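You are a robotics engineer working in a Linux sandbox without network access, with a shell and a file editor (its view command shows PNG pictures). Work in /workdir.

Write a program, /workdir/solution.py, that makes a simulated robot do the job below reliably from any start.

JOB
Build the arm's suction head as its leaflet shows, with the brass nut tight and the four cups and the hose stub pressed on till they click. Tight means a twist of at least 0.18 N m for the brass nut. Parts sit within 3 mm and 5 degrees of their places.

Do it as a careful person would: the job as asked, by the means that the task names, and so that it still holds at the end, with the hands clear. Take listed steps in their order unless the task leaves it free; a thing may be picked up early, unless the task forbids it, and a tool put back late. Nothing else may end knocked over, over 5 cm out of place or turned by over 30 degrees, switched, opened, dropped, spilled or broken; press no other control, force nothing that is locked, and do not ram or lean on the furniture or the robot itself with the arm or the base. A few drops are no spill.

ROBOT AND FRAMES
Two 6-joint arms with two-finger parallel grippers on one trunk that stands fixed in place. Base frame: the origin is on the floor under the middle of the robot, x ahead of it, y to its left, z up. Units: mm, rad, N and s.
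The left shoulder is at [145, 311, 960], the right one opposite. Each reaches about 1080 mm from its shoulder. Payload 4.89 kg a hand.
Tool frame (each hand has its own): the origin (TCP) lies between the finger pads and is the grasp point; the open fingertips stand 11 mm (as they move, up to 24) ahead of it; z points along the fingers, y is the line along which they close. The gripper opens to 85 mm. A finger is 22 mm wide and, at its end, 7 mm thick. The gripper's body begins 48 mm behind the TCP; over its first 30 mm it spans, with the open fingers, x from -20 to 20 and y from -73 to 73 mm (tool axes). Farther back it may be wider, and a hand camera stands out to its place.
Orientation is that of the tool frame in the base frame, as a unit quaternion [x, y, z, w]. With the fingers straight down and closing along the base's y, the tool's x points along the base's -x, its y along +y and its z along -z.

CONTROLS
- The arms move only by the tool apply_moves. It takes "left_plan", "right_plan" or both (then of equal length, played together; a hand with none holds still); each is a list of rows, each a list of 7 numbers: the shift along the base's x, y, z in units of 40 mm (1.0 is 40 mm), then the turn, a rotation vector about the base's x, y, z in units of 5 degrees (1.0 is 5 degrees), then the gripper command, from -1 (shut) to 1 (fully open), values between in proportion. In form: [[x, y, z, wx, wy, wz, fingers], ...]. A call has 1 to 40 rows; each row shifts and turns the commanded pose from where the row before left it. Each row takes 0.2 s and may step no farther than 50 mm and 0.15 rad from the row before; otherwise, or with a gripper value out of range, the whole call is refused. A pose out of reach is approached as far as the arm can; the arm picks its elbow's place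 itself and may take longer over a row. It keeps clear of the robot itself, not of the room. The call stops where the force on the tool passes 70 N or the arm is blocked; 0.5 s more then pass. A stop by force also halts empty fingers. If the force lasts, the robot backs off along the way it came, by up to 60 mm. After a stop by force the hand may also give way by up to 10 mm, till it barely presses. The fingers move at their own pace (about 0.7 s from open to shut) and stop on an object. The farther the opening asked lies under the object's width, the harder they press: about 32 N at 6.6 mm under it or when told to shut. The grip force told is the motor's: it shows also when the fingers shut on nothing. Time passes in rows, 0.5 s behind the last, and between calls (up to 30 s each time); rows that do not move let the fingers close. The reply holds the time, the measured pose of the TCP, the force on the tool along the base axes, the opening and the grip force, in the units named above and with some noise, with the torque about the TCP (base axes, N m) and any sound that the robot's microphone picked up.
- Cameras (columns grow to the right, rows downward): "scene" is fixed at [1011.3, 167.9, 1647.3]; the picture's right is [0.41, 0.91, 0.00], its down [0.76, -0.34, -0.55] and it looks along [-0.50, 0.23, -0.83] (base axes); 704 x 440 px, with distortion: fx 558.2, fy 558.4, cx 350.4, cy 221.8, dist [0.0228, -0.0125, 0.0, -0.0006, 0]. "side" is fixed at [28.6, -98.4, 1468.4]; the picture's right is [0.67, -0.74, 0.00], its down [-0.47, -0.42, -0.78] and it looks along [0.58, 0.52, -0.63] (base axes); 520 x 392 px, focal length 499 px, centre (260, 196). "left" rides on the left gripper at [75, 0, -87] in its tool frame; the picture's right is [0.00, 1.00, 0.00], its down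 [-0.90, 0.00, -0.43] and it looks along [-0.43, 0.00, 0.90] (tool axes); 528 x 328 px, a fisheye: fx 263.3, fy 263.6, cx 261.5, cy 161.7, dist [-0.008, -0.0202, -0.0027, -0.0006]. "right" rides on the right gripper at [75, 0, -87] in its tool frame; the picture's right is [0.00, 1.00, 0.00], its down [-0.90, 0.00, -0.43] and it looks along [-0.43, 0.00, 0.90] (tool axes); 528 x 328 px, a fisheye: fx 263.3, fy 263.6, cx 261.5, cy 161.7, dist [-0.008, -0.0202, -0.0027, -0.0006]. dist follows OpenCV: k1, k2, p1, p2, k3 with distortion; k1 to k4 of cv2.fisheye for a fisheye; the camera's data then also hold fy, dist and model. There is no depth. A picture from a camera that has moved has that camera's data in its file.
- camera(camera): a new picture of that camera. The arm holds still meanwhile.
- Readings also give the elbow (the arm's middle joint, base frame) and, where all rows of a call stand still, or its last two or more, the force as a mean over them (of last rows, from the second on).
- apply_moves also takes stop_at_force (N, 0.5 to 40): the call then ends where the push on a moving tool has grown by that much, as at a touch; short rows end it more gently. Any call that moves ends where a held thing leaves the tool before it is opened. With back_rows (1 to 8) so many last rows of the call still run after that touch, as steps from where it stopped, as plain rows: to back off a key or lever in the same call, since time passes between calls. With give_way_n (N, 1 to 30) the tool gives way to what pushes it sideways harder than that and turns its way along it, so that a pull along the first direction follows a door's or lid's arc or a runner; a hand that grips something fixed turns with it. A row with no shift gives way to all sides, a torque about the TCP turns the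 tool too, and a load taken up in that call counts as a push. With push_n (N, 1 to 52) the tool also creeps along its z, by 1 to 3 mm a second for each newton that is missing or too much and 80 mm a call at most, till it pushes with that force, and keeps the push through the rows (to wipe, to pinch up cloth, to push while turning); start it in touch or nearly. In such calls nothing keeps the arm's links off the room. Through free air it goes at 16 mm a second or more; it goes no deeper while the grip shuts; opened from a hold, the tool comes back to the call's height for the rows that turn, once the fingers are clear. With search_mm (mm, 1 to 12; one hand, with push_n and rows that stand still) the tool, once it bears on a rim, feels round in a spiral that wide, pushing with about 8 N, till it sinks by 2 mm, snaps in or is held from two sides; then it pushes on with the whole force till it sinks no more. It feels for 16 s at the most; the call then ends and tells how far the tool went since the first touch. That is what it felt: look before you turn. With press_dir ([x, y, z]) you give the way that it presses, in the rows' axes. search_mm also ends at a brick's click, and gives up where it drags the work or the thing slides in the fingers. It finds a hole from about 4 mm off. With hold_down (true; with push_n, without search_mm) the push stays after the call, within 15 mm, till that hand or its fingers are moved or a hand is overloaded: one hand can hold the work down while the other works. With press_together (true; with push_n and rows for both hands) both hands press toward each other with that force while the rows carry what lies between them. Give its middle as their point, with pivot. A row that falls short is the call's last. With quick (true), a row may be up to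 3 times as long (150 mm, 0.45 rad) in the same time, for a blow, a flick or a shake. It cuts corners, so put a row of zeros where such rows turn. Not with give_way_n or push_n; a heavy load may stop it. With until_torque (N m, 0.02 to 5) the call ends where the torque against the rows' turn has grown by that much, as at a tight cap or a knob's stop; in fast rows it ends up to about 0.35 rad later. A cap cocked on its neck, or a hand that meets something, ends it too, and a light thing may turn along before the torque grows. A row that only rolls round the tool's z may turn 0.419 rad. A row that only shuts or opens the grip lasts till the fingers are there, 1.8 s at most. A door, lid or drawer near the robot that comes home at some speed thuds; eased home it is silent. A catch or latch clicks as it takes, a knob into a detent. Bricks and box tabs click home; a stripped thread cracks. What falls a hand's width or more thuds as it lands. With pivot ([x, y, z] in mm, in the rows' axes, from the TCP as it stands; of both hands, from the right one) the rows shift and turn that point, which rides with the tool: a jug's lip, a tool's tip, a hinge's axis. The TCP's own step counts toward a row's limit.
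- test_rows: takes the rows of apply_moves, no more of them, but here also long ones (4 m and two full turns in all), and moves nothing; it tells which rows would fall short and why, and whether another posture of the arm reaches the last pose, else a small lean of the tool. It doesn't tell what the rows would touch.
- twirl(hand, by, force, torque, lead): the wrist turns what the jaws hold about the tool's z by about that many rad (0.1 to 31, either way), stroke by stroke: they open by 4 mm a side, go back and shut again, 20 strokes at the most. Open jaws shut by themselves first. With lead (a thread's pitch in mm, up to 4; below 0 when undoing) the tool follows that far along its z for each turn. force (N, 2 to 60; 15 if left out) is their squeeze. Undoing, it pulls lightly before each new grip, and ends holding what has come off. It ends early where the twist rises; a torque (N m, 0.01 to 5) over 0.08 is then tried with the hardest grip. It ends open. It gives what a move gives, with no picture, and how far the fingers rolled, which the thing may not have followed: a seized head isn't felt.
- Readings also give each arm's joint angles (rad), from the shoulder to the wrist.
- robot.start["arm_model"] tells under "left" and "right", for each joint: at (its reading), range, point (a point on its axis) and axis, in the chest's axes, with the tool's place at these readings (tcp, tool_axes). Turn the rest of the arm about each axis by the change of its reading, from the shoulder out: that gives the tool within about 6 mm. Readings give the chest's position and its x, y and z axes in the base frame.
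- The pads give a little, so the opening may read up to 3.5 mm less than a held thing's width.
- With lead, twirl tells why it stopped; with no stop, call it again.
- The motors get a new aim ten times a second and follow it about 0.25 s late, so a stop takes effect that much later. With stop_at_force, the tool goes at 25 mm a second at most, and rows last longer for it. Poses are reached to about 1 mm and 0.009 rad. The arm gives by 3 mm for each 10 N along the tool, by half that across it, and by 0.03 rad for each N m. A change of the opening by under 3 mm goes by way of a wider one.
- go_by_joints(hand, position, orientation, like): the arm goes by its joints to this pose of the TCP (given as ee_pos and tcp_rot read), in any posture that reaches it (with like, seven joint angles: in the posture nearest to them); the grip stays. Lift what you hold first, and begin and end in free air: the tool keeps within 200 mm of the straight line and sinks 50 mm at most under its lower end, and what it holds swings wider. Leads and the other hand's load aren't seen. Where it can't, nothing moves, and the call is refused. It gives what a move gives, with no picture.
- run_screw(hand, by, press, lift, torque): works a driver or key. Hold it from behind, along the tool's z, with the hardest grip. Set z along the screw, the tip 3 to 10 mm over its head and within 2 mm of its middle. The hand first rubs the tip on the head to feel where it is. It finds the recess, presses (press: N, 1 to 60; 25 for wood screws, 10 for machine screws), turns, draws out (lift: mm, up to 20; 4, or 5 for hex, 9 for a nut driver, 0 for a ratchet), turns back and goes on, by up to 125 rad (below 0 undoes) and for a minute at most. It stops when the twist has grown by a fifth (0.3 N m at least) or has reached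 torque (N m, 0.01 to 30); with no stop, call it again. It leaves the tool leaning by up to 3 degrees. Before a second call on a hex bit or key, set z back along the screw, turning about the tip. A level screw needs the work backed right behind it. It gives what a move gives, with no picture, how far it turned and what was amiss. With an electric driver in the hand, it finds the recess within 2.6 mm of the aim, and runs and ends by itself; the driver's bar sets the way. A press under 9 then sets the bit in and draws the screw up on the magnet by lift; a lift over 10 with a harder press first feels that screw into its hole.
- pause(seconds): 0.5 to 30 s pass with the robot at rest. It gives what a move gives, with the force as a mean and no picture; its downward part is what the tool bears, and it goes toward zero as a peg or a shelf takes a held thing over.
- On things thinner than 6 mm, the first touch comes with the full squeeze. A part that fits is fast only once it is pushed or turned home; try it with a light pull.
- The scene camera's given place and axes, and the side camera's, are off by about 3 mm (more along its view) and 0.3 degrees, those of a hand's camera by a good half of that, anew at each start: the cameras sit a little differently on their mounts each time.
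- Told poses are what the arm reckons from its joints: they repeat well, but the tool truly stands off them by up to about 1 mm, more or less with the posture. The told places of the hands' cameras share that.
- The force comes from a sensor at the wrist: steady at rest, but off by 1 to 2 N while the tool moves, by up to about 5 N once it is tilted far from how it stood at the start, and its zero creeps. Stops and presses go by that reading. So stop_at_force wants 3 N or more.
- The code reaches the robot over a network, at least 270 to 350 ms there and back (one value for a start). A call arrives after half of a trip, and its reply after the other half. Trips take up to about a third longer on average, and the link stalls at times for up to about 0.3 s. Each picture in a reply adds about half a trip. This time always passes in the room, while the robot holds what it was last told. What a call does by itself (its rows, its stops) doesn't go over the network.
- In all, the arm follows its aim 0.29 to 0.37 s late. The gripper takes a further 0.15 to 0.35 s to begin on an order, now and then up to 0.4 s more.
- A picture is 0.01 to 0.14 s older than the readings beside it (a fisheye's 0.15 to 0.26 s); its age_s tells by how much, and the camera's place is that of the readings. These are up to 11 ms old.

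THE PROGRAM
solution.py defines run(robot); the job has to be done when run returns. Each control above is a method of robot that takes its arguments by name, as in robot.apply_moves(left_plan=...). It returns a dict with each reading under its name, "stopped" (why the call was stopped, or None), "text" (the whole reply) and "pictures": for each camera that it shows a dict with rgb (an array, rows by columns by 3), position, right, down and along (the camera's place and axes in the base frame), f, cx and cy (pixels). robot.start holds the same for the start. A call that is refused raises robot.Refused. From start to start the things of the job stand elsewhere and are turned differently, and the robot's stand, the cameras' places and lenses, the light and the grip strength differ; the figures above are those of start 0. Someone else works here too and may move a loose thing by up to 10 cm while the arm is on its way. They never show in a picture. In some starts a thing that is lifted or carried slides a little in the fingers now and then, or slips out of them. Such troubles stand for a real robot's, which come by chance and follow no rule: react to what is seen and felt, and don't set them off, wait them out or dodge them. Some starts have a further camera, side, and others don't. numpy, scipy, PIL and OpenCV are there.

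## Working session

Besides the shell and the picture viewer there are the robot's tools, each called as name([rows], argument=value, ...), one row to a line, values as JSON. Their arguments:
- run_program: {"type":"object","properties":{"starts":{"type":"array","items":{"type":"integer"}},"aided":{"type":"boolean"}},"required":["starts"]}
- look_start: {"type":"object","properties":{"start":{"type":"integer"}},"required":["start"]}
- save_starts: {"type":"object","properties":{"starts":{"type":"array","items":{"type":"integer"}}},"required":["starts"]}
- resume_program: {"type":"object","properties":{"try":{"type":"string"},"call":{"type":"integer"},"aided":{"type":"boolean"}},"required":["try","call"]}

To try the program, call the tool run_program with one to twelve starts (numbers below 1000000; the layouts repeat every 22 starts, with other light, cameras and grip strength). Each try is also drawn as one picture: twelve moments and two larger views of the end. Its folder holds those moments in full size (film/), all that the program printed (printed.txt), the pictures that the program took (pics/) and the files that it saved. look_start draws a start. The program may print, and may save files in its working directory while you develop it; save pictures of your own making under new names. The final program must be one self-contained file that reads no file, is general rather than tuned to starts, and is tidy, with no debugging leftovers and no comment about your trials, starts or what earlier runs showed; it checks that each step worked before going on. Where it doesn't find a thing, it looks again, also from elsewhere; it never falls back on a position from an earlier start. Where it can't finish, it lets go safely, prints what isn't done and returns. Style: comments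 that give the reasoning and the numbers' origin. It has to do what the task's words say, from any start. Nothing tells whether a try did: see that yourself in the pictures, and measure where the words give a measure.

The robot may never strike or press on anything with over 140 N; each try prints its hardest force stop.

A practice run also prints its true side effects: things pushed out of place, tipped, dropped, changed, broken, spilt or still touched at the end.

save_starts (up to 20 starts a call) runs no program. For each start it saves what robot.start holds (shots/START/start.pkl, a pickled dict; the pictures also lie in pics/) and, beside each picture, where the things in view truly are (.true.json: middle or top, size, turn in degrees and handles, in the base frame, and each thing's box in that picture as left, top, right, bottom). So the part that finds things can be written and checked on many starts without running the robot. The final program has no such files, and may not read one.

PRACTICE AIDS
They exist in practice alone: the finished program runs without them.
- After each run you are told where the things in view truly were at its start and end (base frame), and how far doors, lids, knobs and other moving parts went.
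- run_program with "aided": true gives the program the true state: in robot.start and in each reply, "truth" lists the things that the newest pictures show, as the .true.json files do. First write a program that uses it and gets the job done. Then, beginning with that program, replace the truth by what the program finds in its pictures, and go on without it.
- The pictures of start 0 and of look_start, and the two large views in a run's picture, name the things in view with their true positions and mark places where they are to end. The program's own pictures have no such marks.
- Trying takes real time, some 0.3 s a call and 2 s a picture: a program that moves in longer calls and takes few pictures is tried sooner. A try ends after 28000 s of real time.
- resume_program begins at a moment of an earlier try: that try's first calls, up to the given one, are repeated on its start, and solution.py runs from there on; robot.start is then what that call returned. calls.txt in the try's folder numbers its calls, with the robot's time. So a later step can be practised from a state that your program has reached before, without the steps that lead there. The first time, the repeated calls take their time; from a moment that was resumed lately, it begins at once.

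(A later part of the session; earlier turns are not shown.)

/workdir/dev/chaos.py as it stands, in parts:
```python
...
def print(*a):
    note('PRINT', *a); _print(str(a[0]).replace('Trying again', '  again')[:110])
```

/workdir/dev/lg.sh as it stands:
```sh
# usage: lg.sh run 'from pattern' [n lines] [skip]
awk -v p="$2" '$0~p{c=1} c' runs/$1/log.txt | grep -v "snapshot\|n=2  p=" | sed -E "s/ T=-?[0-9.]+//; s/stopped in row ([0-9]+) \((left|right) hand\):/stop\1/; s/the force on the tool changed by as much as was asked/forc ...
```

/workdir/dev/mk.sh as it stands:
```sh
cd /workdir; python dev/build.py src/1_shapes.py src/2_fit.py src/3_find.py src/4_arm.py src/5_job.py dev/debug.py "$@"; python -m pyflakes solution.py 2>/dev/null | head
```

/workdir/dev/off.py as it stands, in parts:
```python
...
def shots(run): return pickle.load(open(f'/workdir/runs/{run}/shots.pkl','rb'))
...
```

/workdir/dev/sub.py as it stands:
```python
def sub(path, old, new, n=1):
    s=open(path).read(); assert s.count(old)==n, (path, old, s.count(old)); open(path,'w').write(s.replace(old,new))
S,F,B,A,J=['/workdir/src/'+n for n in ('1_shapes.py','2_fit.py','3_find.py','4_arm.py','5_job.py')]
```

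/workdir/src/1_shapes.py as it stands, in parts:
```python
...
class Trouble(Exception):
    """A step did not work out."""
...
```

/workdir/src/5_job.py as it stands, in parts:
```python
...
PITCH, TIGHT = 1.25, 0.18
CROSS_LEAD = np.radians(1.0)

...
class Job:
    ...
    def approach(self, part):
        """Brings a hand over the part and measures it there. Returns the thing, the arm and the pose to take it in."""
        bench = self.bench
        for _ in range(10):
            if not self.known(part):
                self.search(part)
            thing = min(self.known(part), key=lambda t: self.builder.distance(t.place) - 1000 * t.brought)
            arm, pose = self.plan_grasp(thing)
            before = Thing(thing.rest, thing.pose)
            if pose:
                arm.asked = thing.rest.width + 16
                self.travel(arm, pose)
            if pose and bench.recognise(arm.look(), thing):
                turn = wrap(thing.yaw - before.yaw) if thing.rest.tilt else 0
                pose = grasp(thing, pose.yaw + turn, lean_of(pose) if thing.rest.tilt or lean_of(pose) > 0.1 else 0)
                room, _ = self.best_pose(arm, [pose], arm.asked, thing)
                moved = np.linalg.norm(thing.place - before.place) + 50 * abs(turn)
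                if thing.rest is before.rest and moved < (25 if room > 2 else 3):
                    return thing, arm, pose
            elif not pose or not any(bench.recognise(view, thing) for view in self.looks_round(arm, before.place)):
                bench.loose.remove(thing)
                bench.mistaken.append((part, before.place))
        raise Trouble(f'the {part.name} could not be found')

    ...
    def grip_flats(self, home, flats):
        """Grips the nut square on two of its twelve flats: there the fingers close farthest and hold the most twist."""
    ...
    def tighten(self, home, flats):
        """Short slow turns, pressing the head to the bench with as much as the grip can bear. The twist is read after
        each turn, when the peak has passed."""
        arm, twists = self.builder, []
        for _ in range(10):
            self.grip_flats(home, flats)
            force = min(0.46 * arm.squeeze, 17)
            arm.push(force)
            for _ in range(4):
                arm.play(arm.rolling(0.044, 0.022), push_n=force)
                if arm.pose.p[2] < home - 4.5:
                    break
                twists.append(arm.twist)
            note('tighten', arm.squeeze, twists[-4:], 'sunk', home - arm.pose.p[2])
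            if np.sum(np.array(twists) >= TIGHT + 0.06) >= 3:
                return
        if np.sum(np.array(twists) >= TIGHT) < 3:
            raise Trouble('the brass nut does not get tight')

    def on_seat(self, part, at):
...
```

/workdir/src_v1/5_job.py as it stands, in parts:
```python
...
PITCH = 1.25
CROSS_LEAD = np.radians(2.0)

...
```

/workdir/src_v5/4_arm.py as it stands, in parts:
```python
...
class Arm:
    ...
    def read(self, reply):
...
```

resume_program(try="037_start10", call=235, aided=true)

```text
start 10: the program ran to its end; ended at 656 s after 125 calls; force stops 0; side effects: none; picture: runs/045_start10/film.png
truly, at the start (base frame, mm): head body middle [606.0, 471.0, 787.0], turned 87.0 degrees; impeller middle [479.0, 602.0, 754.0], turned -57.0 degrees; pleated filter middle [831.0, 601.0, 752.0], turned 130.0 degrees; seal ring middle [370.0, 399.0, 744.0], turned -7.0 degrees; filter cover middle [744.0, 367.0, 754.0], turned -126.0 degrees; nozzle cross middle [474.0, 460.0, 750.0], turned 94.0 degrees; light ring middle [750.0, 597.0, 745.0], turned -125.0 degrees; brass nut middle [858.0, 665.0, 747.0], turned -8.0 degrees; suction cup middle [546.0, 361.0, 754.0], turned -148.0 degrees; suction cup middle [774.0, 478.0, 754.0], turned 173.0 degrees; suction cup middle [421.0, 330.0, 754.0], turned -110.0 degrees; suction cup middle [579.0, 616.0, 754.0], turned 128.0 degrees; hose stub middle [818.0, 387.0, 764.0], turned 86.0 degrees
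truly, at the end (base frame, mm): head body middle [621.0, 460.0, 787.0], turned -1.0 degrees; seal ring middle [608.0, 461.0, 774.0], turned -115.0 degrees; filter cover middle [607.0, 461.0, 792.0], turned 129.0 degrees; nozzle cross middle [607.0, 461.0, 816.0], turned -6.0 degrees; light ring middle [607.0, 461.0, 819.0], turned 175.0 degrees; brass nut middle [607.0, 460.0, 833.0], turned -76.0 degrees; suction cup middle [546.0, 361.0, 754.0], turned -148.0 degrees; suction cup middle [774.0, 478.0, 754.0], turned 173.0 degrees; suction cup middle [421.0, 330.0, 754.0], turned -110.0 degrees; suction cup middle [579.0, 616.0, 754.0], turned 128.0 degrees; hose stub middle [665.0, 460.0, 774.0], turned -11.0 degrees; red heat sink middle [912.0, 470.0, 748.0], turned 0.0 degrees; suction head leaflet middle [615.0, 792.0, 873.0], turned 0.0 degrees; yellow heat sink middle [912.0, 398.0, 748.0], turned 0.0 degrees; purple heat sink middle [912.0, 542.0, 748.0], turned 0.0 degrees; blue heat sink middle [912.0, 614.0, 748.0], turned 0.0 degrees
start nut -64.0 cross 1.0 body 39.0
tighten 21.0 [0.17, 0.18, 0.19, 0.12] sunk 2.2 nut -65.0 cross 0.0 body 34.0
tighten 20.9 [0.16, 0.17, 0.18, 0.15] sunk 2.3 nut -66.0 cross 0.0 body 30.0
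tighten 20.6 [0.17, 0.17, 0.16, 0.13] sunk 1.4 nut -67.0 cross -1.0 body 26.0
tighten 21.2 [0.13, 0.2, 0.15, 0.17] sunk 2.2 nut -68.0 cross -1.0 body 22.0
tighten 20.7 [0.15, 0.19, 0.17, 0.18] sunk 2.3 nut -69.0 cross -2.0 body 18.0
tighten 20.6 [0.15, 0.18, 0.18, 0.18] sunk 2.0 nut -71.0 cross -2.0 body 14.0
tighten 21.2 [0.18, 0.19, 0.2, 0.2] sunk 2.0 nut -72.0 cross -4.0 body 10.0
tighten 20.8 [0.18, 0.19, 0.16, 0.18] sunk 3.8 nut -73.0 cross -4.0 body 8.0
tighten 20.5 [0.16, 0.15, 0.16, 0.18] sunk 2.2 nut -74.0 cross -4.0 body 4.0
tighten 20.3 [0.18, 0.16, 0.18, 0.21] sunk 3.0 nut -75.0 cross -5.0 body -1.0
656.1
```

resume_program(try="037_start3", call=196, aided=true)

```text
start 3: the program ran to its end; ended at 435 s after 23 calls; force stops 0; side effects: none; picture: runs/046_start3/film.png
truly, at the start (base frame, mm): head body middle [791.0, -62.0, 787.0], turned 22.0 degrees; impeller middle [734.0, 48.0, 754.0], turned 83.0 degrees; pleated filter middle [800.0, 147.0, 752.0], turned 30.0 degrees; seal ring middle [568.0, 85.0, 744.0], turned -131.0 degrees; filter cover middle [520.0, -15.0, 754.0], turned 86.0 degrees; nozzle cross middle [676.0, 222.0, 750.0], turned -158.0 degrees; light ring middle [994.0, -4.0, 745.0], turned -126.0 degrees; brass nut middle [770.0, -222.0, 747.0], turned -127.0 degrees; suction cup middle [663.0, 20.0, 754.0], turned 147.0 degrees; suction cup middle [626.0, 130.0, 754.0], turned -70.0 degrees; suction cup middle [647.0, -188.0, 754.0], turned 29.0 degrees; suction cup middle [943.0, -87.0, 754.0], turned 150.0 degrees; hose stub middle [884.0, -134.0, 764.0], turned -24.0 degrees; yellow heat sink middle [891.0, -258.0, 748.0], turned -45.0 degrees; blue driver module middle [932.0, -299.0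, 751.0], turned -45.0 degrees; red heat sink middle [942.0, -207.0, 748.0], turned -45.0 degrees
truly, at the end (base frame, mm): head body middle [792.0, -61.0, 787.0], turned 15.0 degrees; seal ring middle [779.0, -65.0, 774.0], turned 133.0 degrees; filter cover middle [778.0, -65.0, 792.0], turned 85.0 degrees; nozzle cross middle [779.0, -65.0, 816.0], turned -166.0 degrees; light ring middle [779.0, -65.0, 819.0], turned -45.0 degrees; brass nut middle [779.0, -65.0, 833.0], turned -119.0 degrees; suction cup middle [663.0, 20.0, 754.0], turned 147.0 degrees; suction cup middle [626.0, 130.0, 754.0], turned -70.0 degrees; suction cup middle [647.0, -188.0, 754.0], turned 29.0 degrees; suction cup middle [943.0, -87.0, 754.0], turned 150.0 degrees; hose stub middle [835.0, -50.0, 774.0], turned 43.0 degrees; red heat sink middle [942.0, -207.0, 748.0], turned -45.0 degrees; yellow heat sink middle [891.0, -258.0, 748.0], turned -45.0 degrees; purple heat sink middle [993.0, -156.0, 748.0], turned -45.0 degrees; blue heat sink middle [1044.0, -105.0, 748.0], turned -45.0 degrees; purple driver module middle [983.0, -248.0, 751.0], turned -45.0 degrees
start nut -123.0 cross 1.0 body 16.0
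tighten 43.6 [0.2, 0.26, 0.23, 0.23] sunk 1.1 nut -130.0 cross -1.0 body 16.0
tighten 44.0 [0.16, 0.25, 0.29, 0.28] sunk 1.2 nut -134.0 cross -1.0 body 15.0
434.4
```

```bash
cd /workdir && python - <<'E'
exec(open('/workdir/dev/sub.py').read())
sub(J,'''        for _ in range(10):
            self.grip_flats(home, flats)''','''        for grips in range(1, 8):
            self.grip_flats(home, flats)''')
sub(J,'''            if np.sum(np.array(twists) >= TIGHT + 0.06) >= 3:
                return
        if np.sum(np.array(twists) >= TIGHT) < 3:
            raise Trouble('the brass nut does not get tight')
''','''            if sum(twist >= TIGHT + 0.06 * (grips < 4) for twist in twists) >= 3:
                return
        if max(twists, default=0) < TIGHT:
            raise Trouble('the brass nut does not get tight')
''')
sub(J,"CROSS_LEAD = np.radians(1.0)","CROSS_LEAD = np.radians(2.0)")
E
sh dev/mk.sh; cat > dev/end.py <<'E'
# usage: end.py glob : judges the end states from the truth of the last pictures
import sys,glob,pickle,numpy as np,re
w=lambda a,p:(a+p/2)%p-p/2
for d in sorted(glob.glob('/workdir/runs/'+sys.argv[1]),key=lambda s:(s.split('_')[0],int(s.split('start')[1]))):
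    S=pickle.load(open(d+'/shots.pkl','rb')); T={}
    for s in S[-8:]:
        for o in s['truth']: T[o['name']]=o
    L=open(d+'/log.txt').read()
    tw=[[float(x) for x in m.split(',')] for m in re.findall(r'tighten \S+ \[(.+?)\]',L)]; sq=re.findall(r'tighten (\S+)',L)
    b=T['head body']['yaw'] if 'head body' in T else np.nan
    c=T.get('nozzle cross',{}).get('yaw',np.nan); l=T.get('light ring',{}).get('yaw',np.nan)
    print(d.split('/')[-1],'cross',w(c-b,90),'light',w(l-b,30),w(l-c,30),'squeeze',sq[:1],'grips',len(tw),'top',sorted(sum(tw,[]))[::-1][:3])
E
```

```text
(no output)
```

run_program(starts=[22,23,24,25,26,27,28,29,30], aided=true)

```text
start 22: the program ran to its end; ended at 530 s after 279 calls; force stops 0; side effects: none; picture: runs/047_start22/film.png
truly, at the start (base frame, mm): head body middle [522.0, 460.0, 787.0], turned 92.0 degrees; impeller middle [703.0, 461.0, 754.0], turned 33.0 degrees; pleated filter middle [791.0, 464.0, 752.0], turned -141.0 degrees; seal ring middle [413.0, 452.0, 744.0], turned 1.0 degrees; filter cover middle [685.0, 586.0, 754.0], turned 51.0 degrees; nozzle cross middle [316.0, 596.0, 750.0], turned -95.0 degrees; light ring middle [629.0, 352.0, 745.0], turned 165.0 degrees; brass nut middle [787.0, 375.0, 747.0], turned 80.0 degrees; suction cup middle [495.0, 351.0, 754.0], turned 9.0 degrees; suction cup middle [324.0, 381.0, 754.0], turned -80.0 degrees; suction cup middle [758.0, 593.0, 754.0], turned -58.0 degrees; suction cup middle [576.0, 577.0, 754.0], turned -73.0 degrees; hose stub middle [796.0, 663.0, 764.0], turned -29.0 degrees; suction head leaflet middle [541.0, 841.0, 873.0], turned 0.0 degrees
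truly, at the end (base frame, mm): head body middle [527.0, 463.0, 787.0], turned 71.0 degrees; impeller middle [523.0, 451.0, 764.0], turned 75.0 degrees; pleated filter middle [523.0, 451.0, 790.0], turned -160.0 degrees; seal ring middle [523.0, 450.0, 774.0], turned -19.0 degrees; filter cover middle [523.0, 451.0, 792.0], turned 58.0 degrees; nozzle cross middle [523.0, 450.0, 816.0], turned -110.0 degrees; light ring middle [522.0, 451.0, 819.0], turned 131.0 degrees; brass nut middle [523.0, 450.0, 833.0], turned 72.0 degrees; suction cup middle [495.0, 351.0, 754.0], turned 9.0 degrees; suction cup middle [324.0, 381.0, 754.0], turned -79.0 degrees; suction cup middle [758.0, 593.0, 754.0], turned -58.0 degrees; suction cup middle [576.0, 577.0, 754.0], turned -73.0 degrees; hose stub middle [542.0, 505.0, 774.0], turned -77.0 degrees
Trying again: the hose stub is no longer where it was seen.
Trying again: the suction cup is not in the fingers.
Trying again: the suction cup is not in the fingers.
Trying again: the suction cup is not in the fingers.
Trying again: the suction cup is not in the fingers.
Trying again: the suction cup is not in the fingers.
Giving up: the suction cup is not in the fingers. Not done: suction cup, suction cup, suction cup, suction cup.

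start 23: the program ran to its end; ended at 623 s after 323 calls; force stops 0; side effects: none; picture: runs/047_start23/film.png
truly, at the start (base frame, mm): head body middle [933.0, -125.0, 787.0], turned 46.0 degrees; impeller middle [472.0, -15.0, 754.0], turned -138.0 degrees; pleated filter middle [636.0, -233.0, 752.0], turned 82.0 degrees; seal ring middle [720.0, -184.0, 744.0], turned 146.0 degrees; filter cover middle [705.0, 21.0, 754.0], turned -109.0 degrees; nozzle cross middle [665.0, 166.0, 750.0], turned -157.0 degrees; light ring middle [757.0, -273.0, 745.0], turned 120.0 degrees; brass nut middle [819.0, -184.0, 747.0], turned 118.0 degrees; suction cup middle [569.0, 6.0, 754.0], turned -53.0 degrees; suction cup middle [808.0, -355.0, 754.0], turned 162.0 degrees; suction cup middle [759.0, -73.0, 754.0], turned -10.0 degrees; suction cup middle [539.0, -153.0, 754.0], turned -12.0 degrees; hose stub middle [860.0, -2.0, 764.0], turned -67.0 degrees; yellow heat sink middle [891.0, -328.0, 748.0], turned -45.0 degrees
truly, at the end (base frame, mm): head body middle [641.0, -65.0, 787.0], turned 59.0 degrees; impeller middle [634.0, -77.0, 764.0], turned -124.0 degrees; pleated filter middle [634.0, -77.0, 790.0], turned 56.0 degrees; seal ring middle [633.0, -77.0, 774.0], turned 126.0 degrees; filter cover middle [634.0, -76.0, 792.0], turned -134.0 degrees; nozzle cross middle [634.0, -77.0, 816.0], turned -120.0 degrees; light ring middle [634.0, -77.0, 819.0], turned 90.0 degrees; brass nut middle [634.0, -77.0, 833.0], turned 128.0 degrees; suction cup middle [671.0, -98.0, 828.0], turned -172.0 degrees; suction cup middle [656.0, -39.0, 828.0], turned -107.0 degrees; suction cup middle [597.0, -55.0, 828.0], turned -101.0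 degrees; suction cup middle [612.0, -114.0, 828.0], turned 77.0 degrees; hose stub middle [664.0, -27.0, 774.0], turned -97.0 degrees
Trying again: the right arm was stopped in row 8 (right hand): the held thing left the tool; the commanded pose is now the measured one.
The suction head is built.

start 24: the program ran to its end; ended at 572 s after 304 calls; force stops 0; side effects: none; picture: runs/047_start24/film.png
truly, at the start (base frame, mm): head body middle [793.0, -41.0, 787.0], turned 53.0 degrees; impeller middle [700.0, 63.0, 754.0], turned 48.0 degrees; pleated filter middle [929.0, -77.0, 752.0], turned 8.0 degrees; seal ring middle [441.0, -70.0, 744.0], turned 123.0 degrees; filter cover middle [709.0, 169.0, 754.0], turned 131.0 degrees; nozzle cross middle [555.0, 149.0, 750.0], turned 51.0 degrees; light ring middle [625.0, -209.0, 745.0], turned 89.0 degrees; brass nut middle [673.0, -65.0, 747.0], turned 111.0 degrees; suction cup middle [740.0, -197.0, 754.0], turned -27.0 degrees; suction cup middle [621.0, -26.0, 754.0], turned -152.0 degrees; suction cup middle [618.0, 213.0, 754.0], turned -165.0 degrees; suction cup middle [874.0, -211.0, 754.0], turned 74.0 degrees; hose stub middle [765.0, 140.0, 764.0], turned 128.0 degrees; suction head leaflet middle [928.0, 196.0, 873.0], turned -46.0 degrees
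truly, at the end (base frame, mm): head body middle [797.0, -43.0, 787.0], turned 30.0 degrees; impeller middle [785.0, -50.0, 764.0], turned 42.0 degrees; pleated filter middle [785.0, -50.0, 790.0], turned -66.0 degrees; seal ring middle [785.0, -49.0, 774.0], turned 136.0 degrees; filter cover middle [785.0, -50.0, 792.0], turned 104.0 degrees; nozzle cross middle [785.0, -50.0, 816.0], turned 28.0 degrees; light ring middle [785.0, -50.0, 819.0], turned -1.0 degrees; brass nut middle [785.0, -50.0, 833.0], turned 113.0 degrees; suction cup middle [823.0, -29.0, 828.0], turned 61.0 degrees; suction cup middle [806.0, -87.0, 828.0], turned -161.0 degrees; suction cup middle [748.0, -70.0, 828.0], turned -104.0 degrees; suction cup middle [765.0, -12.0, 828.0], turned 20.0 degrees; hose stub middle [835.0, -21.0, 774.0], turned -105.0 degrees
The suction head is built.

start 25: the program ran to its end; ended at 703 s after 360 calls; force stops 0; side effects: none; picture: runs/047_start25/film.png
truly, at the start (base frame, mm): head body middle [791.0, -62.0, 787.0], turned 22.0 degrees; impeller middle [734.0, 48.0, 754.0], turned 83.0 degrees; pleated filter middle [800.0, 147.0, 752.0], turned 31.0 degrees; seal ring middle [568.0, 85.0, 744.0], turned -131.0 degrees; filter cover middle [520.0, -15.0, 754.0], turned 86.0 degrees; nozzle cross middle [675.0, 222.0, 750.0], turned -158.0 degrees; light ring middle [994.0, -4.0, 745.0], turned -126.0 degrees; brass nut middle [770.0, -222.0, 747.0], turned -127.0 degrees; suction cup middle [663.0, 20.0, 754.0], turned 147.0 degrees; suction cup middle [626.0, 130.0, 754.0], turned -70.0 degrees; suction cup middle [647.0, -188.0, 754.0], turned 29.0 degrees; suction cup middle [943.0, -87.0, 754.0],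 turned 150.0 degrees; hose stub middle [884.0, -134.0, 764.0], turned -24.0 degrees; yellow heat sink middle [891.0, -257.0, 748.0], turned -45.0 degrees
truly, at the end (base frame, mm): head body middle [793.0, -66.0, 787.0], turned -5.0 degrees; impeller middle [779.0, -65.0, 764.0], turned 69.0 degrees; pleated filter middle [779.0, -65.0, 790.0], turned -71.0 degrees; seal ring middle [779.0, -64.0, 774.0], turned -100.0 degrees; filter cover middle [779.0, -65.0, 792.0], turned 40.0 degrees; nozzle cross middle [779.0, -65.0, 816.0], turned 173.0 degrees; light ring middle [778.0, -64.0, 819.0], turned -67.0 degrees; brass nut middle [779.0, -65.0, 833.0], turned -138.0 degrees; suction cup middle [821.0, -70.0, 828.0], turned -167.0 degrees; suction cup middle [784.0, -22.0, 828.0], turned 21.0 degrees; suction cup middle [774.0, -107.0, 828.0], turned -8.0 degrees; suction cup middle [736.0, -60.0, 828.0], turned -89.0 degrees; hose stub middle [837.0, -70.0, 774.0], turned 23.0 degrees
Trying again: the right arm was stopped in row 9 (right hand): the held thing left the tool; the commanded pose is now the measured one.
The suction head is built.

start 26: the program ran to its end; ended at 550 s after 289 calls; force stops 0; side effects: none; picture: runs/047_start26/film.png
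truly, at the start (base frame, mm): head body middle [705.0, -122.0, 787.0], turned -28.0 degrees; impeller middle [537.0, -139.0, 754.0], turned 116.0 degrees; pleated filter middle [869.0, -190.0, 752.0], turned 25.0 degrees; seal ring middle [478.0, -23.0, 744.0], turned -50.0 degrees; filter cover middle [681.0, 34.0, 754.0], turned -14.0 degrees; nozzle cross middle [541.0, 116.0, 750.0], turned -46.0 degrees; light ring middle [798.0, 17.0, 745.0], turned 63.0 degrees; brass nut middle [708.0, -320.0, 747.0], turned -100.0 degrees; suction cup middle [765.0, -267.0, 754.0], turned 109.0 degrees; suction cup middle [957.0, -132.0, 754.0], turned -139.0 degrees; suction cup middle [586.0, -24.0, 754.0], turned -129.0 degrees; suction cup middle [640.0, 147.0, 754.0], turned 136.0 degrees; hose stub middle [668.0, -271.0, 764.0], turned 1.0 degrees; suction head leaflet middle [889.0, 160.0, 873.0], turned -45.0 degrees; yellow heat sink middle [820.0, -328.0, 748.0], turned -45.0 degrees
truly, at the end (base frame, mm): head body middle [706.0, -120.0, 787.0], turned -45.0 degrees; impeller middle [696.0, -110.0, 764.0], turned 109.0 degrees; pleated filter middle [696.0, -110.0, 790.0], turned 10.0 degrees; seal ring middle [696.0, -110.0, 774.0], turned -69.0 degrees; filter cover middle [696.0, -109.0, 792.0], turned -33.0 degrees; nozzle cross middle [696.0, -110.0, 816.0], turned -47.0 degrees; light ring middle [696.0, -110.0, 819.0], turned 13.0 degrees; brass nut middle [696.0, -110.0, 833.0], turned -103.0 degrees; suction cup middle [727.0, -81.0, 828.0], turned -163.0 degrees; suction cup middle [664.0, -139.0, 828.0], turned 23.0 degrees; suction cup middle [725.0, -142.0, 828.0], turned -125.0 degrees; suction cup middle [667.0, -79.0, 828.0], turned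 45.0 degrees; hose stub middle [737.0, -151.0, 774.0], turned 16.0 degrees
The suction head is built.

start 27: the program ran to its end; ended at 704 s after 349 calls; force stops 0; side effects: none; picture: runs/047_start27/film.png
truly, at the start (base frame, mm): head body middle [848.0, 12.0, 787.0], turned -86.0 degrees; impeller middle [775.0, 168.0, 754.0], turned -73.0 degrees; pleated filter middle [900.0, 121.0, 752.0], turned -128.0 degrees; seal ring middle [528.0, 167.0, 744.0], turned 26.0 degrees; filter cover middle [713.0, -56.0, 754.0], turned 96.0 degrees; nozzle cross middle [671.0, 295.0, 750.0], turned 40.0 degrees; light ring middle [611.0, -27.0, 745.0], turned 83.0 degrees; brass nut middle [892.0, -97.0, 747.0], turned -59.0 degrees; suction cup middle [793.0, -97.0, 754.0], turned -94.0 degrees; suction cup middle [629.0, 59.0, 754.0], turned -153.0 degrees; suction cup middle [624.0, 166.0, 754.0], turned -32.0 degrees; suction cup middle [808.0, 232.0, 754.0], turned 13.0 degrees; hose stub middle [967.0, -17.0, 764.0], turned 135.0 degrees; suction head leaflet middle [959.0, 302.0, 873.0], turned -45.0 degrees
truly, at the end (base frame, mm): head body middle [771.0, 36.0, 787.0], turned -91.0 degrees; impeller middle [771.0, 49.0, 764.0], turned -97.0 degrees; pleated filter middle [772.0, 49.0, 790.0], turned -136.0 degrees; seal ring middle [772.0, 50.0, 774.0], turned 55.0 degrees; filter cover middle [771.0, 49.0, 792.0], turned 79.0 degrees; nozzle cross middle [771.0, 49.0, 816.0], turned 0.0 degrees; light ring middle [771.0, 48.0, 819.0], turned 61.0 degrees; brass nut middle [771.0, 49.0, 833.0], turned 28.0 degrees; suction cup middle [814.0, 49.0, 828.0], turned 34.0 degrees; suction cup middle [728.0, 49.0, 828.0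], turned 155.0 degrees; suction cup middle [771.0, 92.0, 828.0], turned -11.0 degrees; suction cup middle [771.0, 6.0, 828.0], turned -66.0 degrees; hose stub middle [771.0, -9.0, 774.0], turned 121.0 degrees
Trying again: the seal ring has slid in the fingers.
Trying another spot: the seal ring is not in the fingers.
Trying again: the seal ring is no longer where it was seen.
The suction head is built.

start 28: the program ran to its end; ended at 627 s after 334 calls; force stops 0; side effects: none; picture: runs/047_start28/film.png
truly, at the start (base frame, mm): head body middle [825.0, -64.0, 787.0], turned -45.0 degrees; impeller middle [876.0, -253.0, 754.0], turned -18.0 degrees; pleated filter middle [971.0, -39.0, 752.0], turned 178.0 degrees; seal ring middle [527.0, -101.0, 744.0], turned 130.0 degrees; filter cover middle [708.0, -24.0, 754.0], turned 111.0 degrees; nozzle cross middle [763.0, 133.0, 750.0], turned -42.0 degrees; light ring middle [786.0, -178.0, 745.0], turned -135.0 degrees; brass nut middle [607.0, -154.0, 747.0], turned -88.0 degrees; suction cup middle [949.0, -110.0, 754.0], turned 141.0 degrees; suction cup middle [628.0, 14.0, 754.0], turned -95.0 degrees; suction cup middle [889.0, 35.0, 754.0], turned 132.0 degrees; suction cup middle [852.0, 79.0, 754.0], turned -6.0 degrees; hose stub middle [907.0, -179.0, 764.0], turned 159.0 degrees; suction head leaflet middle [995.0, 195.0, 873.0], turned -45.0 degrees
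truly, at the end (base frame, mm): head body middle [791.0, -88.0, 787.0], turned -46.0 degrees; impeller middle [781.0, -79.0, 764.0], turned -12.0 degrees; pleated filter middle [781.0, -79.0, 790.0], turned -130.0 degrees; seal ring middle [781.0, -78.0, 774.0], turned 119.0 degrees; filter cover middle [781.0, -78.0, 792.0], turned 110.0 degrees; nozzle cross middle [782.0, -78.0, 816.0], turned -45.0 degrees; light ring middle [782.0, -78.0, 819.0], turned -134.0 degrees; brass nut middle [781.0, -79.0, 833.0], turned -77.0 degrees; suction cup middle [812.0, -109.0, 828.0], turned -55.0 degrees; suction cup middle [751.0, -48.0, 828.0], turned -108.0 degrees; suction cup middle [812.0, -48.0, 828.0], turned -63.0 degrees; suction cup middle [751.0, -109.0, 828.0], turned -118.0 degrees; hose stub middle [821.0, -121.0, 774.0], turned 165.0 degrees
The suction head is built.

start 29: the program ran to its end; ended at 561 s after 288 calls; force stops 0; side effects: none; picture: runs/047_start29/film.png
truly, at the start (base frame, mm): head body middle [660.0, 449.0, 787.0], turned -138.0 degrees; impeller middle [633.0, 176.0, 754.0], turned -34.0 degrees; pleated filter middle [866.0, 431.0, 752.0], turned -82.0 degrees; seal ring middle [656.0, 255.0, 744.0], turned 84.0 degrees; filter cover middle [420.0, 219.0, 754.0], turned 0.0 degrees; nozzle cross middle [475.0, 522.0, 750.0], turned -15.0 degrees; light ring middle [827.0, 351.0, 745.0], turned 15.0 degrees; brass nut middle [546.0, 360.0, 747.0], turned 47.0 degrees; suction cup middle [803.0, 460.0, 754.0], turned -170.0 degrees; suction cup middle [405.0, 412.0, 754.0], turned 129.0 degrees; suction cup middle [585.0, 296.0, 754.0], turned 6.0 degrees; suction cup middle [642.0, 317.0,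 754.0], turned 178.0 degrees; hose stub middle [723.0, 283.0, 764.0], turned 19.0 degrees; suction head leaflet middle [614.0, 699.0, 873.0], turned 0.0 degrees
truly, at the end (base frame, mm): head body middle [656.0, 453.0, 787.0], turned -159.0 degrees; impeller middle [668.0, 458.0, 764.0], turned -38.0 degrees; pleated filter middle [669.0, 458.0, 790.0], turned -100.0 degrees; seal ring middle [668.0, 458.0, 774.0], turned 83.0 degrees; filter cover middle [668.0, 457.0, 792.0], turned -3.0 degrees; nozzle cross middle [668.0, 458.0, 816.0], turned -71.0 degrees; light ring middle [668.0, 457.0, 819.0], turned 20.0 degrees; brass nut middle [668.0, 458.0, 833.0], turned 50.0 degrees; suction cup middle [628.0, 443.0, 828.0], turned -91.0 degrees; suction cup middle [683.0, 417.0, 828.0], turned 112.0 degrees; suction cup middle [709.0, 472.0, 828.0], turned 93.0 degrees; suction cup middle [654.0, 498.0, 828.0], turned 93.0 degrees; hose stub middle [614.0, 437.0, 774.0], turned 25.0 degrees; suction head leaflet middle [614.0, 699.0, 873.0], turned 0.0 degrees
The suction head is built.

start 30: the program ran to its end; ended at 639 s after 332 calls; force stops 0; side effects: none; picture: runs/047_start30/film.png
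truly, at the start (base frame, mm): head body middle [631.0, -285.0, 787.0], turned -87.0 degrees; impeller middle [731.0, -418.0, 754.0], turned -52.0 degrees; pleated filter middle [657.0, -39.0, 752.0], turned -87.0 degrees; seal ring middle [450.0, -63.0, 744.0], turned -145.0 degrees; filter cover middle [550.0, -5.0, 754.0], turned 117.0 degrees; nozzle cross middle [637.0, 85.0, 750.0], turned -43.0 degrees; light ring middle [854.0, -110.0, 745.0], turned 148.0 degrees; brass nut middle [786.0, -134.0, 747.0], turned 36.0 degrees; suction cup middle [721.0, -85.0, 754.0], turned -112.0 degrees; suction cup middle [593.0, -119.0, 754.0], turned -139.0 degrees; suction cup middle [644.0, -125.0, 754.0], turned 119.0 degrees; suction cup middle [469.0, -250.0, 754.0], turned 93.0 degrees; hose stub middle [955.0, -198.0, 764.0], turned 109.0 degrees; suction head leaflet middle [840.0, 136.0, 873.0], turned -48.0 degrees
truly, at the end (base frame, mm): head body middle [627.0, -284.0, 787.0], turned -105.0 degrees; impeller middle [631.0, -271.0, 764.0], turned -87.0 degrees; pleated filter middle [631.0, -271.0, 790.0], turned -110.0 degrees; seal ring middle [631.0, -271.0, 774.0], turned -161.0 degrees; filter cover middle [631.0, -271.0, 792.0], turned 92.0 degrees; nozzle cross middle [631.0, -271.0, 816.0], turned -106.0 degrees; light ring middle [631.0, -271.0, 819.0], turned 163.0 degrees; brass nut middle [631.0, -271.0, 833.0], turned 32.0 degrees; suction cup middle [643.0, -230.0, 828.0], turned 156.0 degrees; suction cup middle [619.0, -312.0, 828.0], turned -51.0 degrees; suction cup middle [672.0, -283.0, 828.0], turned 36.0 degrees; suction cup middle [590.0, -259.0, 828.0], turned 145.0 degrees; hose stub middle [616.0, -327.0, 774.0], turned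 125.0 degrees
Trying again: the seal ring has slid in the fingers.
Trying again: the right arm was stopped in row 8 (right hand): the held thing left the tool; the commanded pose is now the measured one.
Trying again: the right arm was stopped in row 7 (right hand): the held thing left the tool; the commanded pose is now the measured one.
The suction head is built.
```

```bash
cd /workdir && python dev/end.py "047*"; sh dev/lg.sh 047_start22 "===== suction" 26; echo; sh dev/lg.sh 047_start27 "===== seal" 60 8
```

```text
047_start22 cross -1.0 light 0.0 1.0 squeeze ['31.0'] grips 4 top [0.28, 0.23, 0.23]
047_start23 cross 1.0 light 1.0 0.0 squeeze ['22.2'] grips 4 top [0.19, 0.19, 0.19]
047_start24 cross -2.0 light -1.0 1.0 squeeze ['24.5'] grips 4 top [0.22, 0.21, 0.2]
047_start25 cross -2.0 light -2.0 0.0 squeeze ['30.7'] grips 4 top [0.3, 0.25, 0.24]
047_start26 cross -2.0 light -2.0 0.0 squeeze ['43.1'] grips 3 top [0.27, 0.26, 0.25]
047_start27 cross 1.0 light 2.0 1.0 squeeze ['43.8'] grips 1 top [0.26, 0.26, 0.24]
047_start28 cross 1.0 light 2.0 1.0 squeeze ['42.9'] grips 1 top [0.3, 0.25, 0.24]
047_start29 cross -2.0 light -1.0 1.0 squeeze ['22.5'] grips 4 top [0.22, 0.2, 0.2]
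047_start30 cross -1.0 light -2.0 -1.0 squeeze ['38.6'] grips 2 top [0.28, 0.26, 0.24]
 ===== suction cup
 plan suction cup left 0.0 room 15.0 distance 256.27
#219 t=435 l n=8 p=[315.7, 385.2, 885.4] y=128 F=[0.7, -0.2, 0.2] w=35.5 
#220 shot 59 left 
 seen suction cup 0 1.0 [322.61 381.85 740. ] share 0.97/70
 seen suction cup 0 0.3 [322.61 381.85 740. ] share 0.97/70
#221 t=437 l n=4 p=[323.8, 381.1, 803.6] y=128 F=[0.3, 0.5, -0.1] w=35.5 
#222 shot 60 left 
 close [323.03 381.77 740. ] share 0.93/71
#223 t=439 l n=4 {saf: 5} p=[324.1, 381.1, 791.5] y=128 F=[0.5, 0.0, 0.4] w=35.5 
#225 shot 61 left 
 gripped [323.07 381.57 740. ] share 0.81/21
 PRINT Trying again: the suction cup is not in the fingers.
#227 t=447 l n=6 p=[324.1, 380.8, 883.5] y=128 F=[-0.2, 0.4, 0.0] w=26.9 
#228 t=448 l n=3 p=[324.1, 380.8, 883.5] y=128 F=[-0.4, 0.4, -0.1] w=26.9 
 plan suction cup left 0.0 room 15.0 distance 265.91
#229 t=450 l n=3 p=[324.9, 380.2, 883.7] y=128 F=[0.0, 0.0, -0.1] w=34.9 
#230 shot 62 left 
 seen suction cup 0 1.0 [322.62 381.99 740. ] share 0.88/69
 seen suction cup 180 1.0 [324.01 380.81 769. ] yaw -180.0 tilt 180.0 share 0.44/63
 seen suction cup 88 0.86 [327.5 368.48 750.09] yaw 111.1 tilt 88.0 share 0.49/89
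 seen suction cup 88 0.86 [318.91 387.1 750.09] yaw -47.5 tilt 88.0 share 0.39/98
 seen suction cup 0 0.3 [322.61 381.98 740. ] yaw 0.1 share 0.88/69
#231 t=453 l n=4 p=[323.6, 381.4, 803.4] y=128 F=[0.3, 0.1, 0.6] w=34.9 
#232 shot 63 left 
 close [322.87 381.46 740. ] share 0.90/71

#81 shot 31 left 
 close [527.36 164.51 740. ] yaw 0.1 share 0.82/91
#82 t=172 l n=2 {saf: 5} p=[553.2, 156.2, 768.6] y=82 F=[-1.7, -1.2, 0.1] w=19.7 
#84 shot 32 left 
 gripped [526.16 162.22 740. ] yaw 0.2 share 0.75/53
 room -4.28
#85 t=179 l n=16 p=[796.1, 40.8, 883.2] y=79 F=[-1.8, 0.0, 0.1] w=4.3 
#86 shot 33 left ['seal ring [770.0, 50.0, 859.0] 28.0 t0']
 held [769.96 48.1 854.67] yaw -2.9 tilt 0.2 share 0.62/53 [ 0.04 -0.08 0. ]
 head [768.99 47.12 740. ] yaw -85.7 share 1.00/34
#87 t=183 l n=8 {saf: 8} p=[794.2, 40.0, 814.3] y=79 F=[-1.2, -0.6, -0.1] w=4.3 
#88 shot 34 left ['seal ring [768.0, 48.0, 790.0] 31.0 t2']
 SLID [768.62 45.4 787.61] yaw -2.6 tilt 5.5 share 0.74/50 [ 0.51 -1.83 1.83] [ 0.15 0.14 -0.12]
 PRINT Trying again: the seal ring has slid in the fingers.
#89 t=187 l n=5 p=[794.9, 39.4, 884.1] y=79 F=[-1.2, -1.2, -0.7] w=4.3 
 set down [579. 107. 767.] lean 41.26 room 15.0
#90 t=192 l n=21 p=[578.8, 107.1, 882.4] y=105 F=[-1.0, -0.8, 1.0] w=4.3 
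#91 shot 35 left ['seal ring [552.0, 106.0, 857.0] 56.0 t4']
 held [552.27 102.95 855.3 ] yaw 22.6 tilt 1.0 share 0.66/53 [-0.1 -0.43 -0. ]
#92 t=198 l n=16 {saf: 5} p=[578.5, 107.0, 791.1] y=105 F=[-2.1, -1.1, 0.0] w=0.0 stop13 the held thing left the tool
 touched at [552.01 102.85 763.95] height 23.37 tilt 1.14
 PRINT Trying another spot: the seal ring is not in the fingers.
#94 t=203 l n=17 p=[579.5, 106.9, 881.7] y=105 F=[-1.7, -0.3, -0.2] w=12.0 
#95 t=207 l n=15 p=[579.3, 106.7, 881.5] y=105 F=[-1.4, -0.9, 0.3] w=12.0 
#96 shot 36 left 
 head [768.99 47.12 740. ] yaw -85.7 share 0.00/0
 find head [768.99 47.11 740.00] [769.72 56.94 740. ] yaw 99.6 share 0.21/62
 find head [694.99 79.11 740. ] [711.64 85.17 740. ] yaw 34.6 share 0.19/77
 find head [780.99 63.11 740. ] [785.38 60.28 740. ] yaw 62.0 share 0.51/35
 placed [785.38 60.28 770. ] yaw 62.0 share 0.00/0 [0. 0. 0.] False
 placed [787.38 60.28 772.5 ] yaw 62.3 tilt 8.6 share 0.00/0 [2. 0. 2.5] False
#97 t=215 l n=18 p=[797.3, 38.9, 929.1] y=162 F=[-0.2, -0.8, -0.4] w=12.0 
#98 shot 37 left 
 head [786.5 58.11 740. ] yaw 62.9 share 0.13/213
 find head [785.37 60.28 740. ] [769.49 47.34 740. ] yaw -85.6 share 0.95/231
 placed [769.79 47.27 770.04] yaw -85.6 tilt 0.1 share 0.15/144 [ 0.3 -0.1 0. ] False
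 placed [767.79 49.95 772.3 ] yaw -86.0 tilt 9.2 share 0.31/144 [-1.7 2.6 2.3] False
#99 t=224 l n=17 p=[766.0, 78.6, 930.1] y=-84 F=[-0.9, -0.2, -0.4] w=12.0 
#100 shot 38 left 
 head [769.44 47.79 740. ] yaw -85.7 share 0.87/246
 placed [769.5 47.57 769.96] yaw -85.7 share 0.19/144 [ 0.1 -0.2 -0. ] False
 placed [773.48 53.66 772.99] yaw -84.7 tilt 15.1 share 0.29/165 [4. 5.9 3. ] False
#101 t=232 l n=31 p=[748.4, 26.1, 929.8] y=47 F=[-0.4, 0.0, 0.1] w=12.0 
#102 shot 39 left 
 head [769.42 47.68 740. ] yaw -85.8 share 0.94/231
 placed [769.61 47.63 770.01] yaw -85.8 tilt 0.1 share 0.17/144 [ 0.2 -0.1 0. ] False
 placed [771.68 47.68 772.12] yaw -85.9 tilt 10.6 share 0.37/144 [2.3 0. 2.1] False
 plan seal ring left 36.0 room 15.0 distance 585.3
#103 t=236 l n=9 p=[569.8, 83.5, 880.4] y=52 F=[-0.2, -0.6, -0.6] w=19.9 
#104 shot 40 left 
 seen seal ring 0 0.53 [551.63 105.6 740. ] share 0.85/68
 seen seal ring 0 0.3 [551.58 105.59 740. ] yaw 22.6 share 0.87/68
#105 t=239 l n=5 p=[569.2, 86.1, 783.7] y=53 F=[-0.9, -0.6, -0.8] w=19.9 
#106 shot 41 left 
 close [546.23 105. 740. ] yaw 22.6 share 0.03/76
 PRINT Trying again: the seal ring is no longer where it was seen.
#107 t=242 l n=6 p=[569.3, 86.1, 881.6] y=53 F=[-0.6, -0.8, -0.5] w=19.9 
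 plan seal ring left 36.0 room 15.0 distance 583.52
#108 t=243 l n=3 p=[569.4, 86.1, 881.5] y=53 F=[-0.3, -0.9, -0.5] w=19.9 
#109 shot 42 left 
```

```bash
cd /workdir; ls; wc -l src/*; cat src/4_arm.py
```

```text
dev
pics
runs
shots
solution.py
src
src_v1
src_v2
src_v3
src_v4
src_v5
start0
  257 src/1_shapes.py
  191 src/2_fit.py
  305 src/3_find.py
  142 src/4_arm.py
  663 src/5_job.py
 1558 total


# ---------------------------------------------------------------- moving

DOWN = np.diag([1.0, -1.0, -1.0])
CAMERA = Pose((75, 0, -87.8), spin([0, -0.4456, 0]) @ spin([0, 0, np.pi / 2]))
STILL = np.zeros(6)


def tool(p, yaw, lean=0.0):
    """Fingers down with the camera on the side of yaw, then leant so that the camera comes on top."""
    return Pose(p, spin(yaw * UP) @ spin([0, -lean, 0]) @ DOWN)


def lean_of(pose):
    return np.arcsin(pose.R[2, 0])


def rows_along(poses):
    return [[*(b.p - a.p) / 40, *Rotation.from_matrix(b.R @ a.R.T).as_rotvec(degrees=True) / 5]
            for a, b in zip(poses, poses[1:])]


class Arm:
    UPPER_AND_FORE, ASIDE, AHEAD, HAND = 817.0, 134.0, 100.0, 242.0
    LAST_JOINT = 2.95

    def __init__(self, robot, name):
        self.robot, self.name = robot, name
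        self.side = 1 if name == 'left' else -1
        self.shoulder = np.add(robot.start['chest position'], robot.start['arm_model'][name]['point'][0])
        self.offset, self.mount = np.zeros(3), np.zeros(6)
        self.asked, self.sunk, self.clicked, self.beyond = 85.0, 0.0, False, []
        self.read(robot.start)

    def read(self, reply):
        self.reply = reply
        self.told = Pose(reply[f'{self.name}_ee_pos'], Rotation.from_quat(reply[f'{self.name}_tcp_rot']).as_matrix())
        self.opening = reply[f'{self.name}_width']
        self.force = np.array(reply[f'{self.name}_contact_force'])
        self.squeeze = reply[f'{self.name}_finger_force']
        self.twist = reply[f'{self.name}_ft_torque'][2]
        self.last_joint = self.side * reply[f'{self.name}_joint angles'][-1]
        self.clicked |= 'snap' in reply['text']

    @property
    def pose(self):
        return self.told.shifted(self.offset)

    def distance(self, p):
        return np.hypot(*(p - self.shoulder)[:2])

    def posture(self, pose):
        """For a tool pose: the bearing of the arm's plane, the last joint's angle, the length of arm
        to spare, and the middles of the wrist's three housings."""
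        wrist = pose.out([0, 0, -self.HAND]) - self.shoulder
        heading = np.arctan2(wrist[1], wrist[0]) + self.side * np.arcsin(min(self.ASIDE / np.hypot(*wrist[:2]), 1))
        across = flat(heading + np.pi / 2)
        ahead = np.cross(pose.R[:, 2], across)
        ahead /= np.linalg.norm(ahead)
        corner = wrist - self.AHEAD * ahead
        return (heading, np.arctan2(-ahead @ pose.R[:, 1], -ahead @ pose.R[:, 0]),
                self.UPPER_AND_FORE - np.hypot(corner @ flat(heading), corner[2]),
                self.shoulder + [wrist, corner, corner + self.side * self.ASIDE * across])

    def easy_yaw(self, p):
        """The tool's yaw over a place with the last joint in the middle of its range."""
        return self.posture(tool(p, 0))[0] + np.pi

    def within_reach(self, pose):
        """The pose, drawn in towards the shoulder as far as it has to be."""
        while (slack := self.posture(pose)[2]) < 8:
            pose = pose.shifted((9 - slack) * (self.shoulder - pose.p) * [1, 1, 0] / self.distance(pose.p))
        return pose

    def path(self, start, goals, step):
        """Poses a row apart along straight ways, kept in reach, turning in the sense that spares the last joint."""
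        poses = [start]
        for goal in map(self.within_reach, goals):
            start = poses[-1]
            turn = sum(self.posture(goal)[:2]) - sum(self.posture(start)[:2])
            turn += wrap(goal.yaw - start.yaw - turn)
            tip = Rotation.from_matrix(start.R.T @ spin(-turn * UP) @ goal.R).as_rotvec()
            least = max(np.linalg.norm(goal.p - start.p) / step, np.hypot(turn, np.linalg.norm(tip)) / 0.14)
            for rows in count(max(int(np.ceil(least - 0.02)), 1)):
                leg = [self.within_reach(Pose(start.p + t * (goal.p - start.p), spin(t * turn * UP) @ start.R @ spin(t * tip)))
                       for t in np.linspace(0, 1, rows + 1)[1:]]
                if all(np.linalg.norm(b.p - a.p) < 49 for a, b in zip([start] + leg, leg)):
                    break
            poses += leg
        return poses

    def play(self, rows, **options):
        """Runs up to 40 rows and returns why they were stopped, if they were."""
        plan = [[*map(float, row), self.asked / 42.5 - 1] for row in rows]
        self.read(self.robot.apply_moves(**{f'{self.name}_plan': plan}, **options))
        if self.reply['stopped']:
            self.sunk = 0.0
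        elif 'push_n' in options:
            self.sunk = 0.385 * options['push_n']
        return self.reply['stopped']

    def way(self, goals, step):
        start, self.sunk = self.pose.shifted(self.sunk * self.pose.R[:, 2]), 0.0
        return self.path(start, goals, step)

    def go(self, *goals, step=45.0, settle=0, **options):
        """Through free air; settle adds rows of rest, so that a picture taken next is sharp and true."""
        poses = self.way(goals, step)
        poses += poses[-1:] * settle
        for first in range(0, len(poses) - 1, 40):
            leg = poses[first:first + 41]
            stopped = self.play(rows_along(leg), **options)
            if stopped:
                raise Trouble(f'the {self.name} arm was {stopped}')
            if not self.pose.near(leg[-1], 10, 0.1):
                self.beyond += poses[-1:] * bool(np.linalg.norm(self.force) < 12)
                raise Trouble(f'the {self.name} arm falls short')

    def feel(self, shift, force=6.0):
        """Moves slowly until the tool meets something, and tells whether it did."""
        step = max(8.0, np.linalg.norm(shift) / 30)
        return bool(self.play(rows_along(self.way([self.pose.shifted(shift)], step)), stop_at_force=force))

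    def push(self, force, **options):
        return self.play([STILL] * 3, push_n=force, **options)

    def rolling(self, by, pace=0.41):
        """Rows that turn the tool about its own z, clockwise from above."""
        rows = max(int(np.ceil(abs(by) / pace)), 1)
        return [[0, 0, 0, *self.told.R[:, 2] * np.degrees(by / rows) / 5]] * rows

    def grip(self, opening):
        self.asked = float(np.clip(opening, 0, 85))
        self.play([STILL] * 2)

    def look(self):
        view = View(self.robot.camera(camera=self.name)['pictures'][self.name], self.mount)
        view.tool, view.hand = view.told @ CAMERA.inverse(), hand_shape(self.opening)
        view.hidden_by = [(view.hand, view.tool)]
        self.offset = view.tool.p - self.told.p
        return view
```

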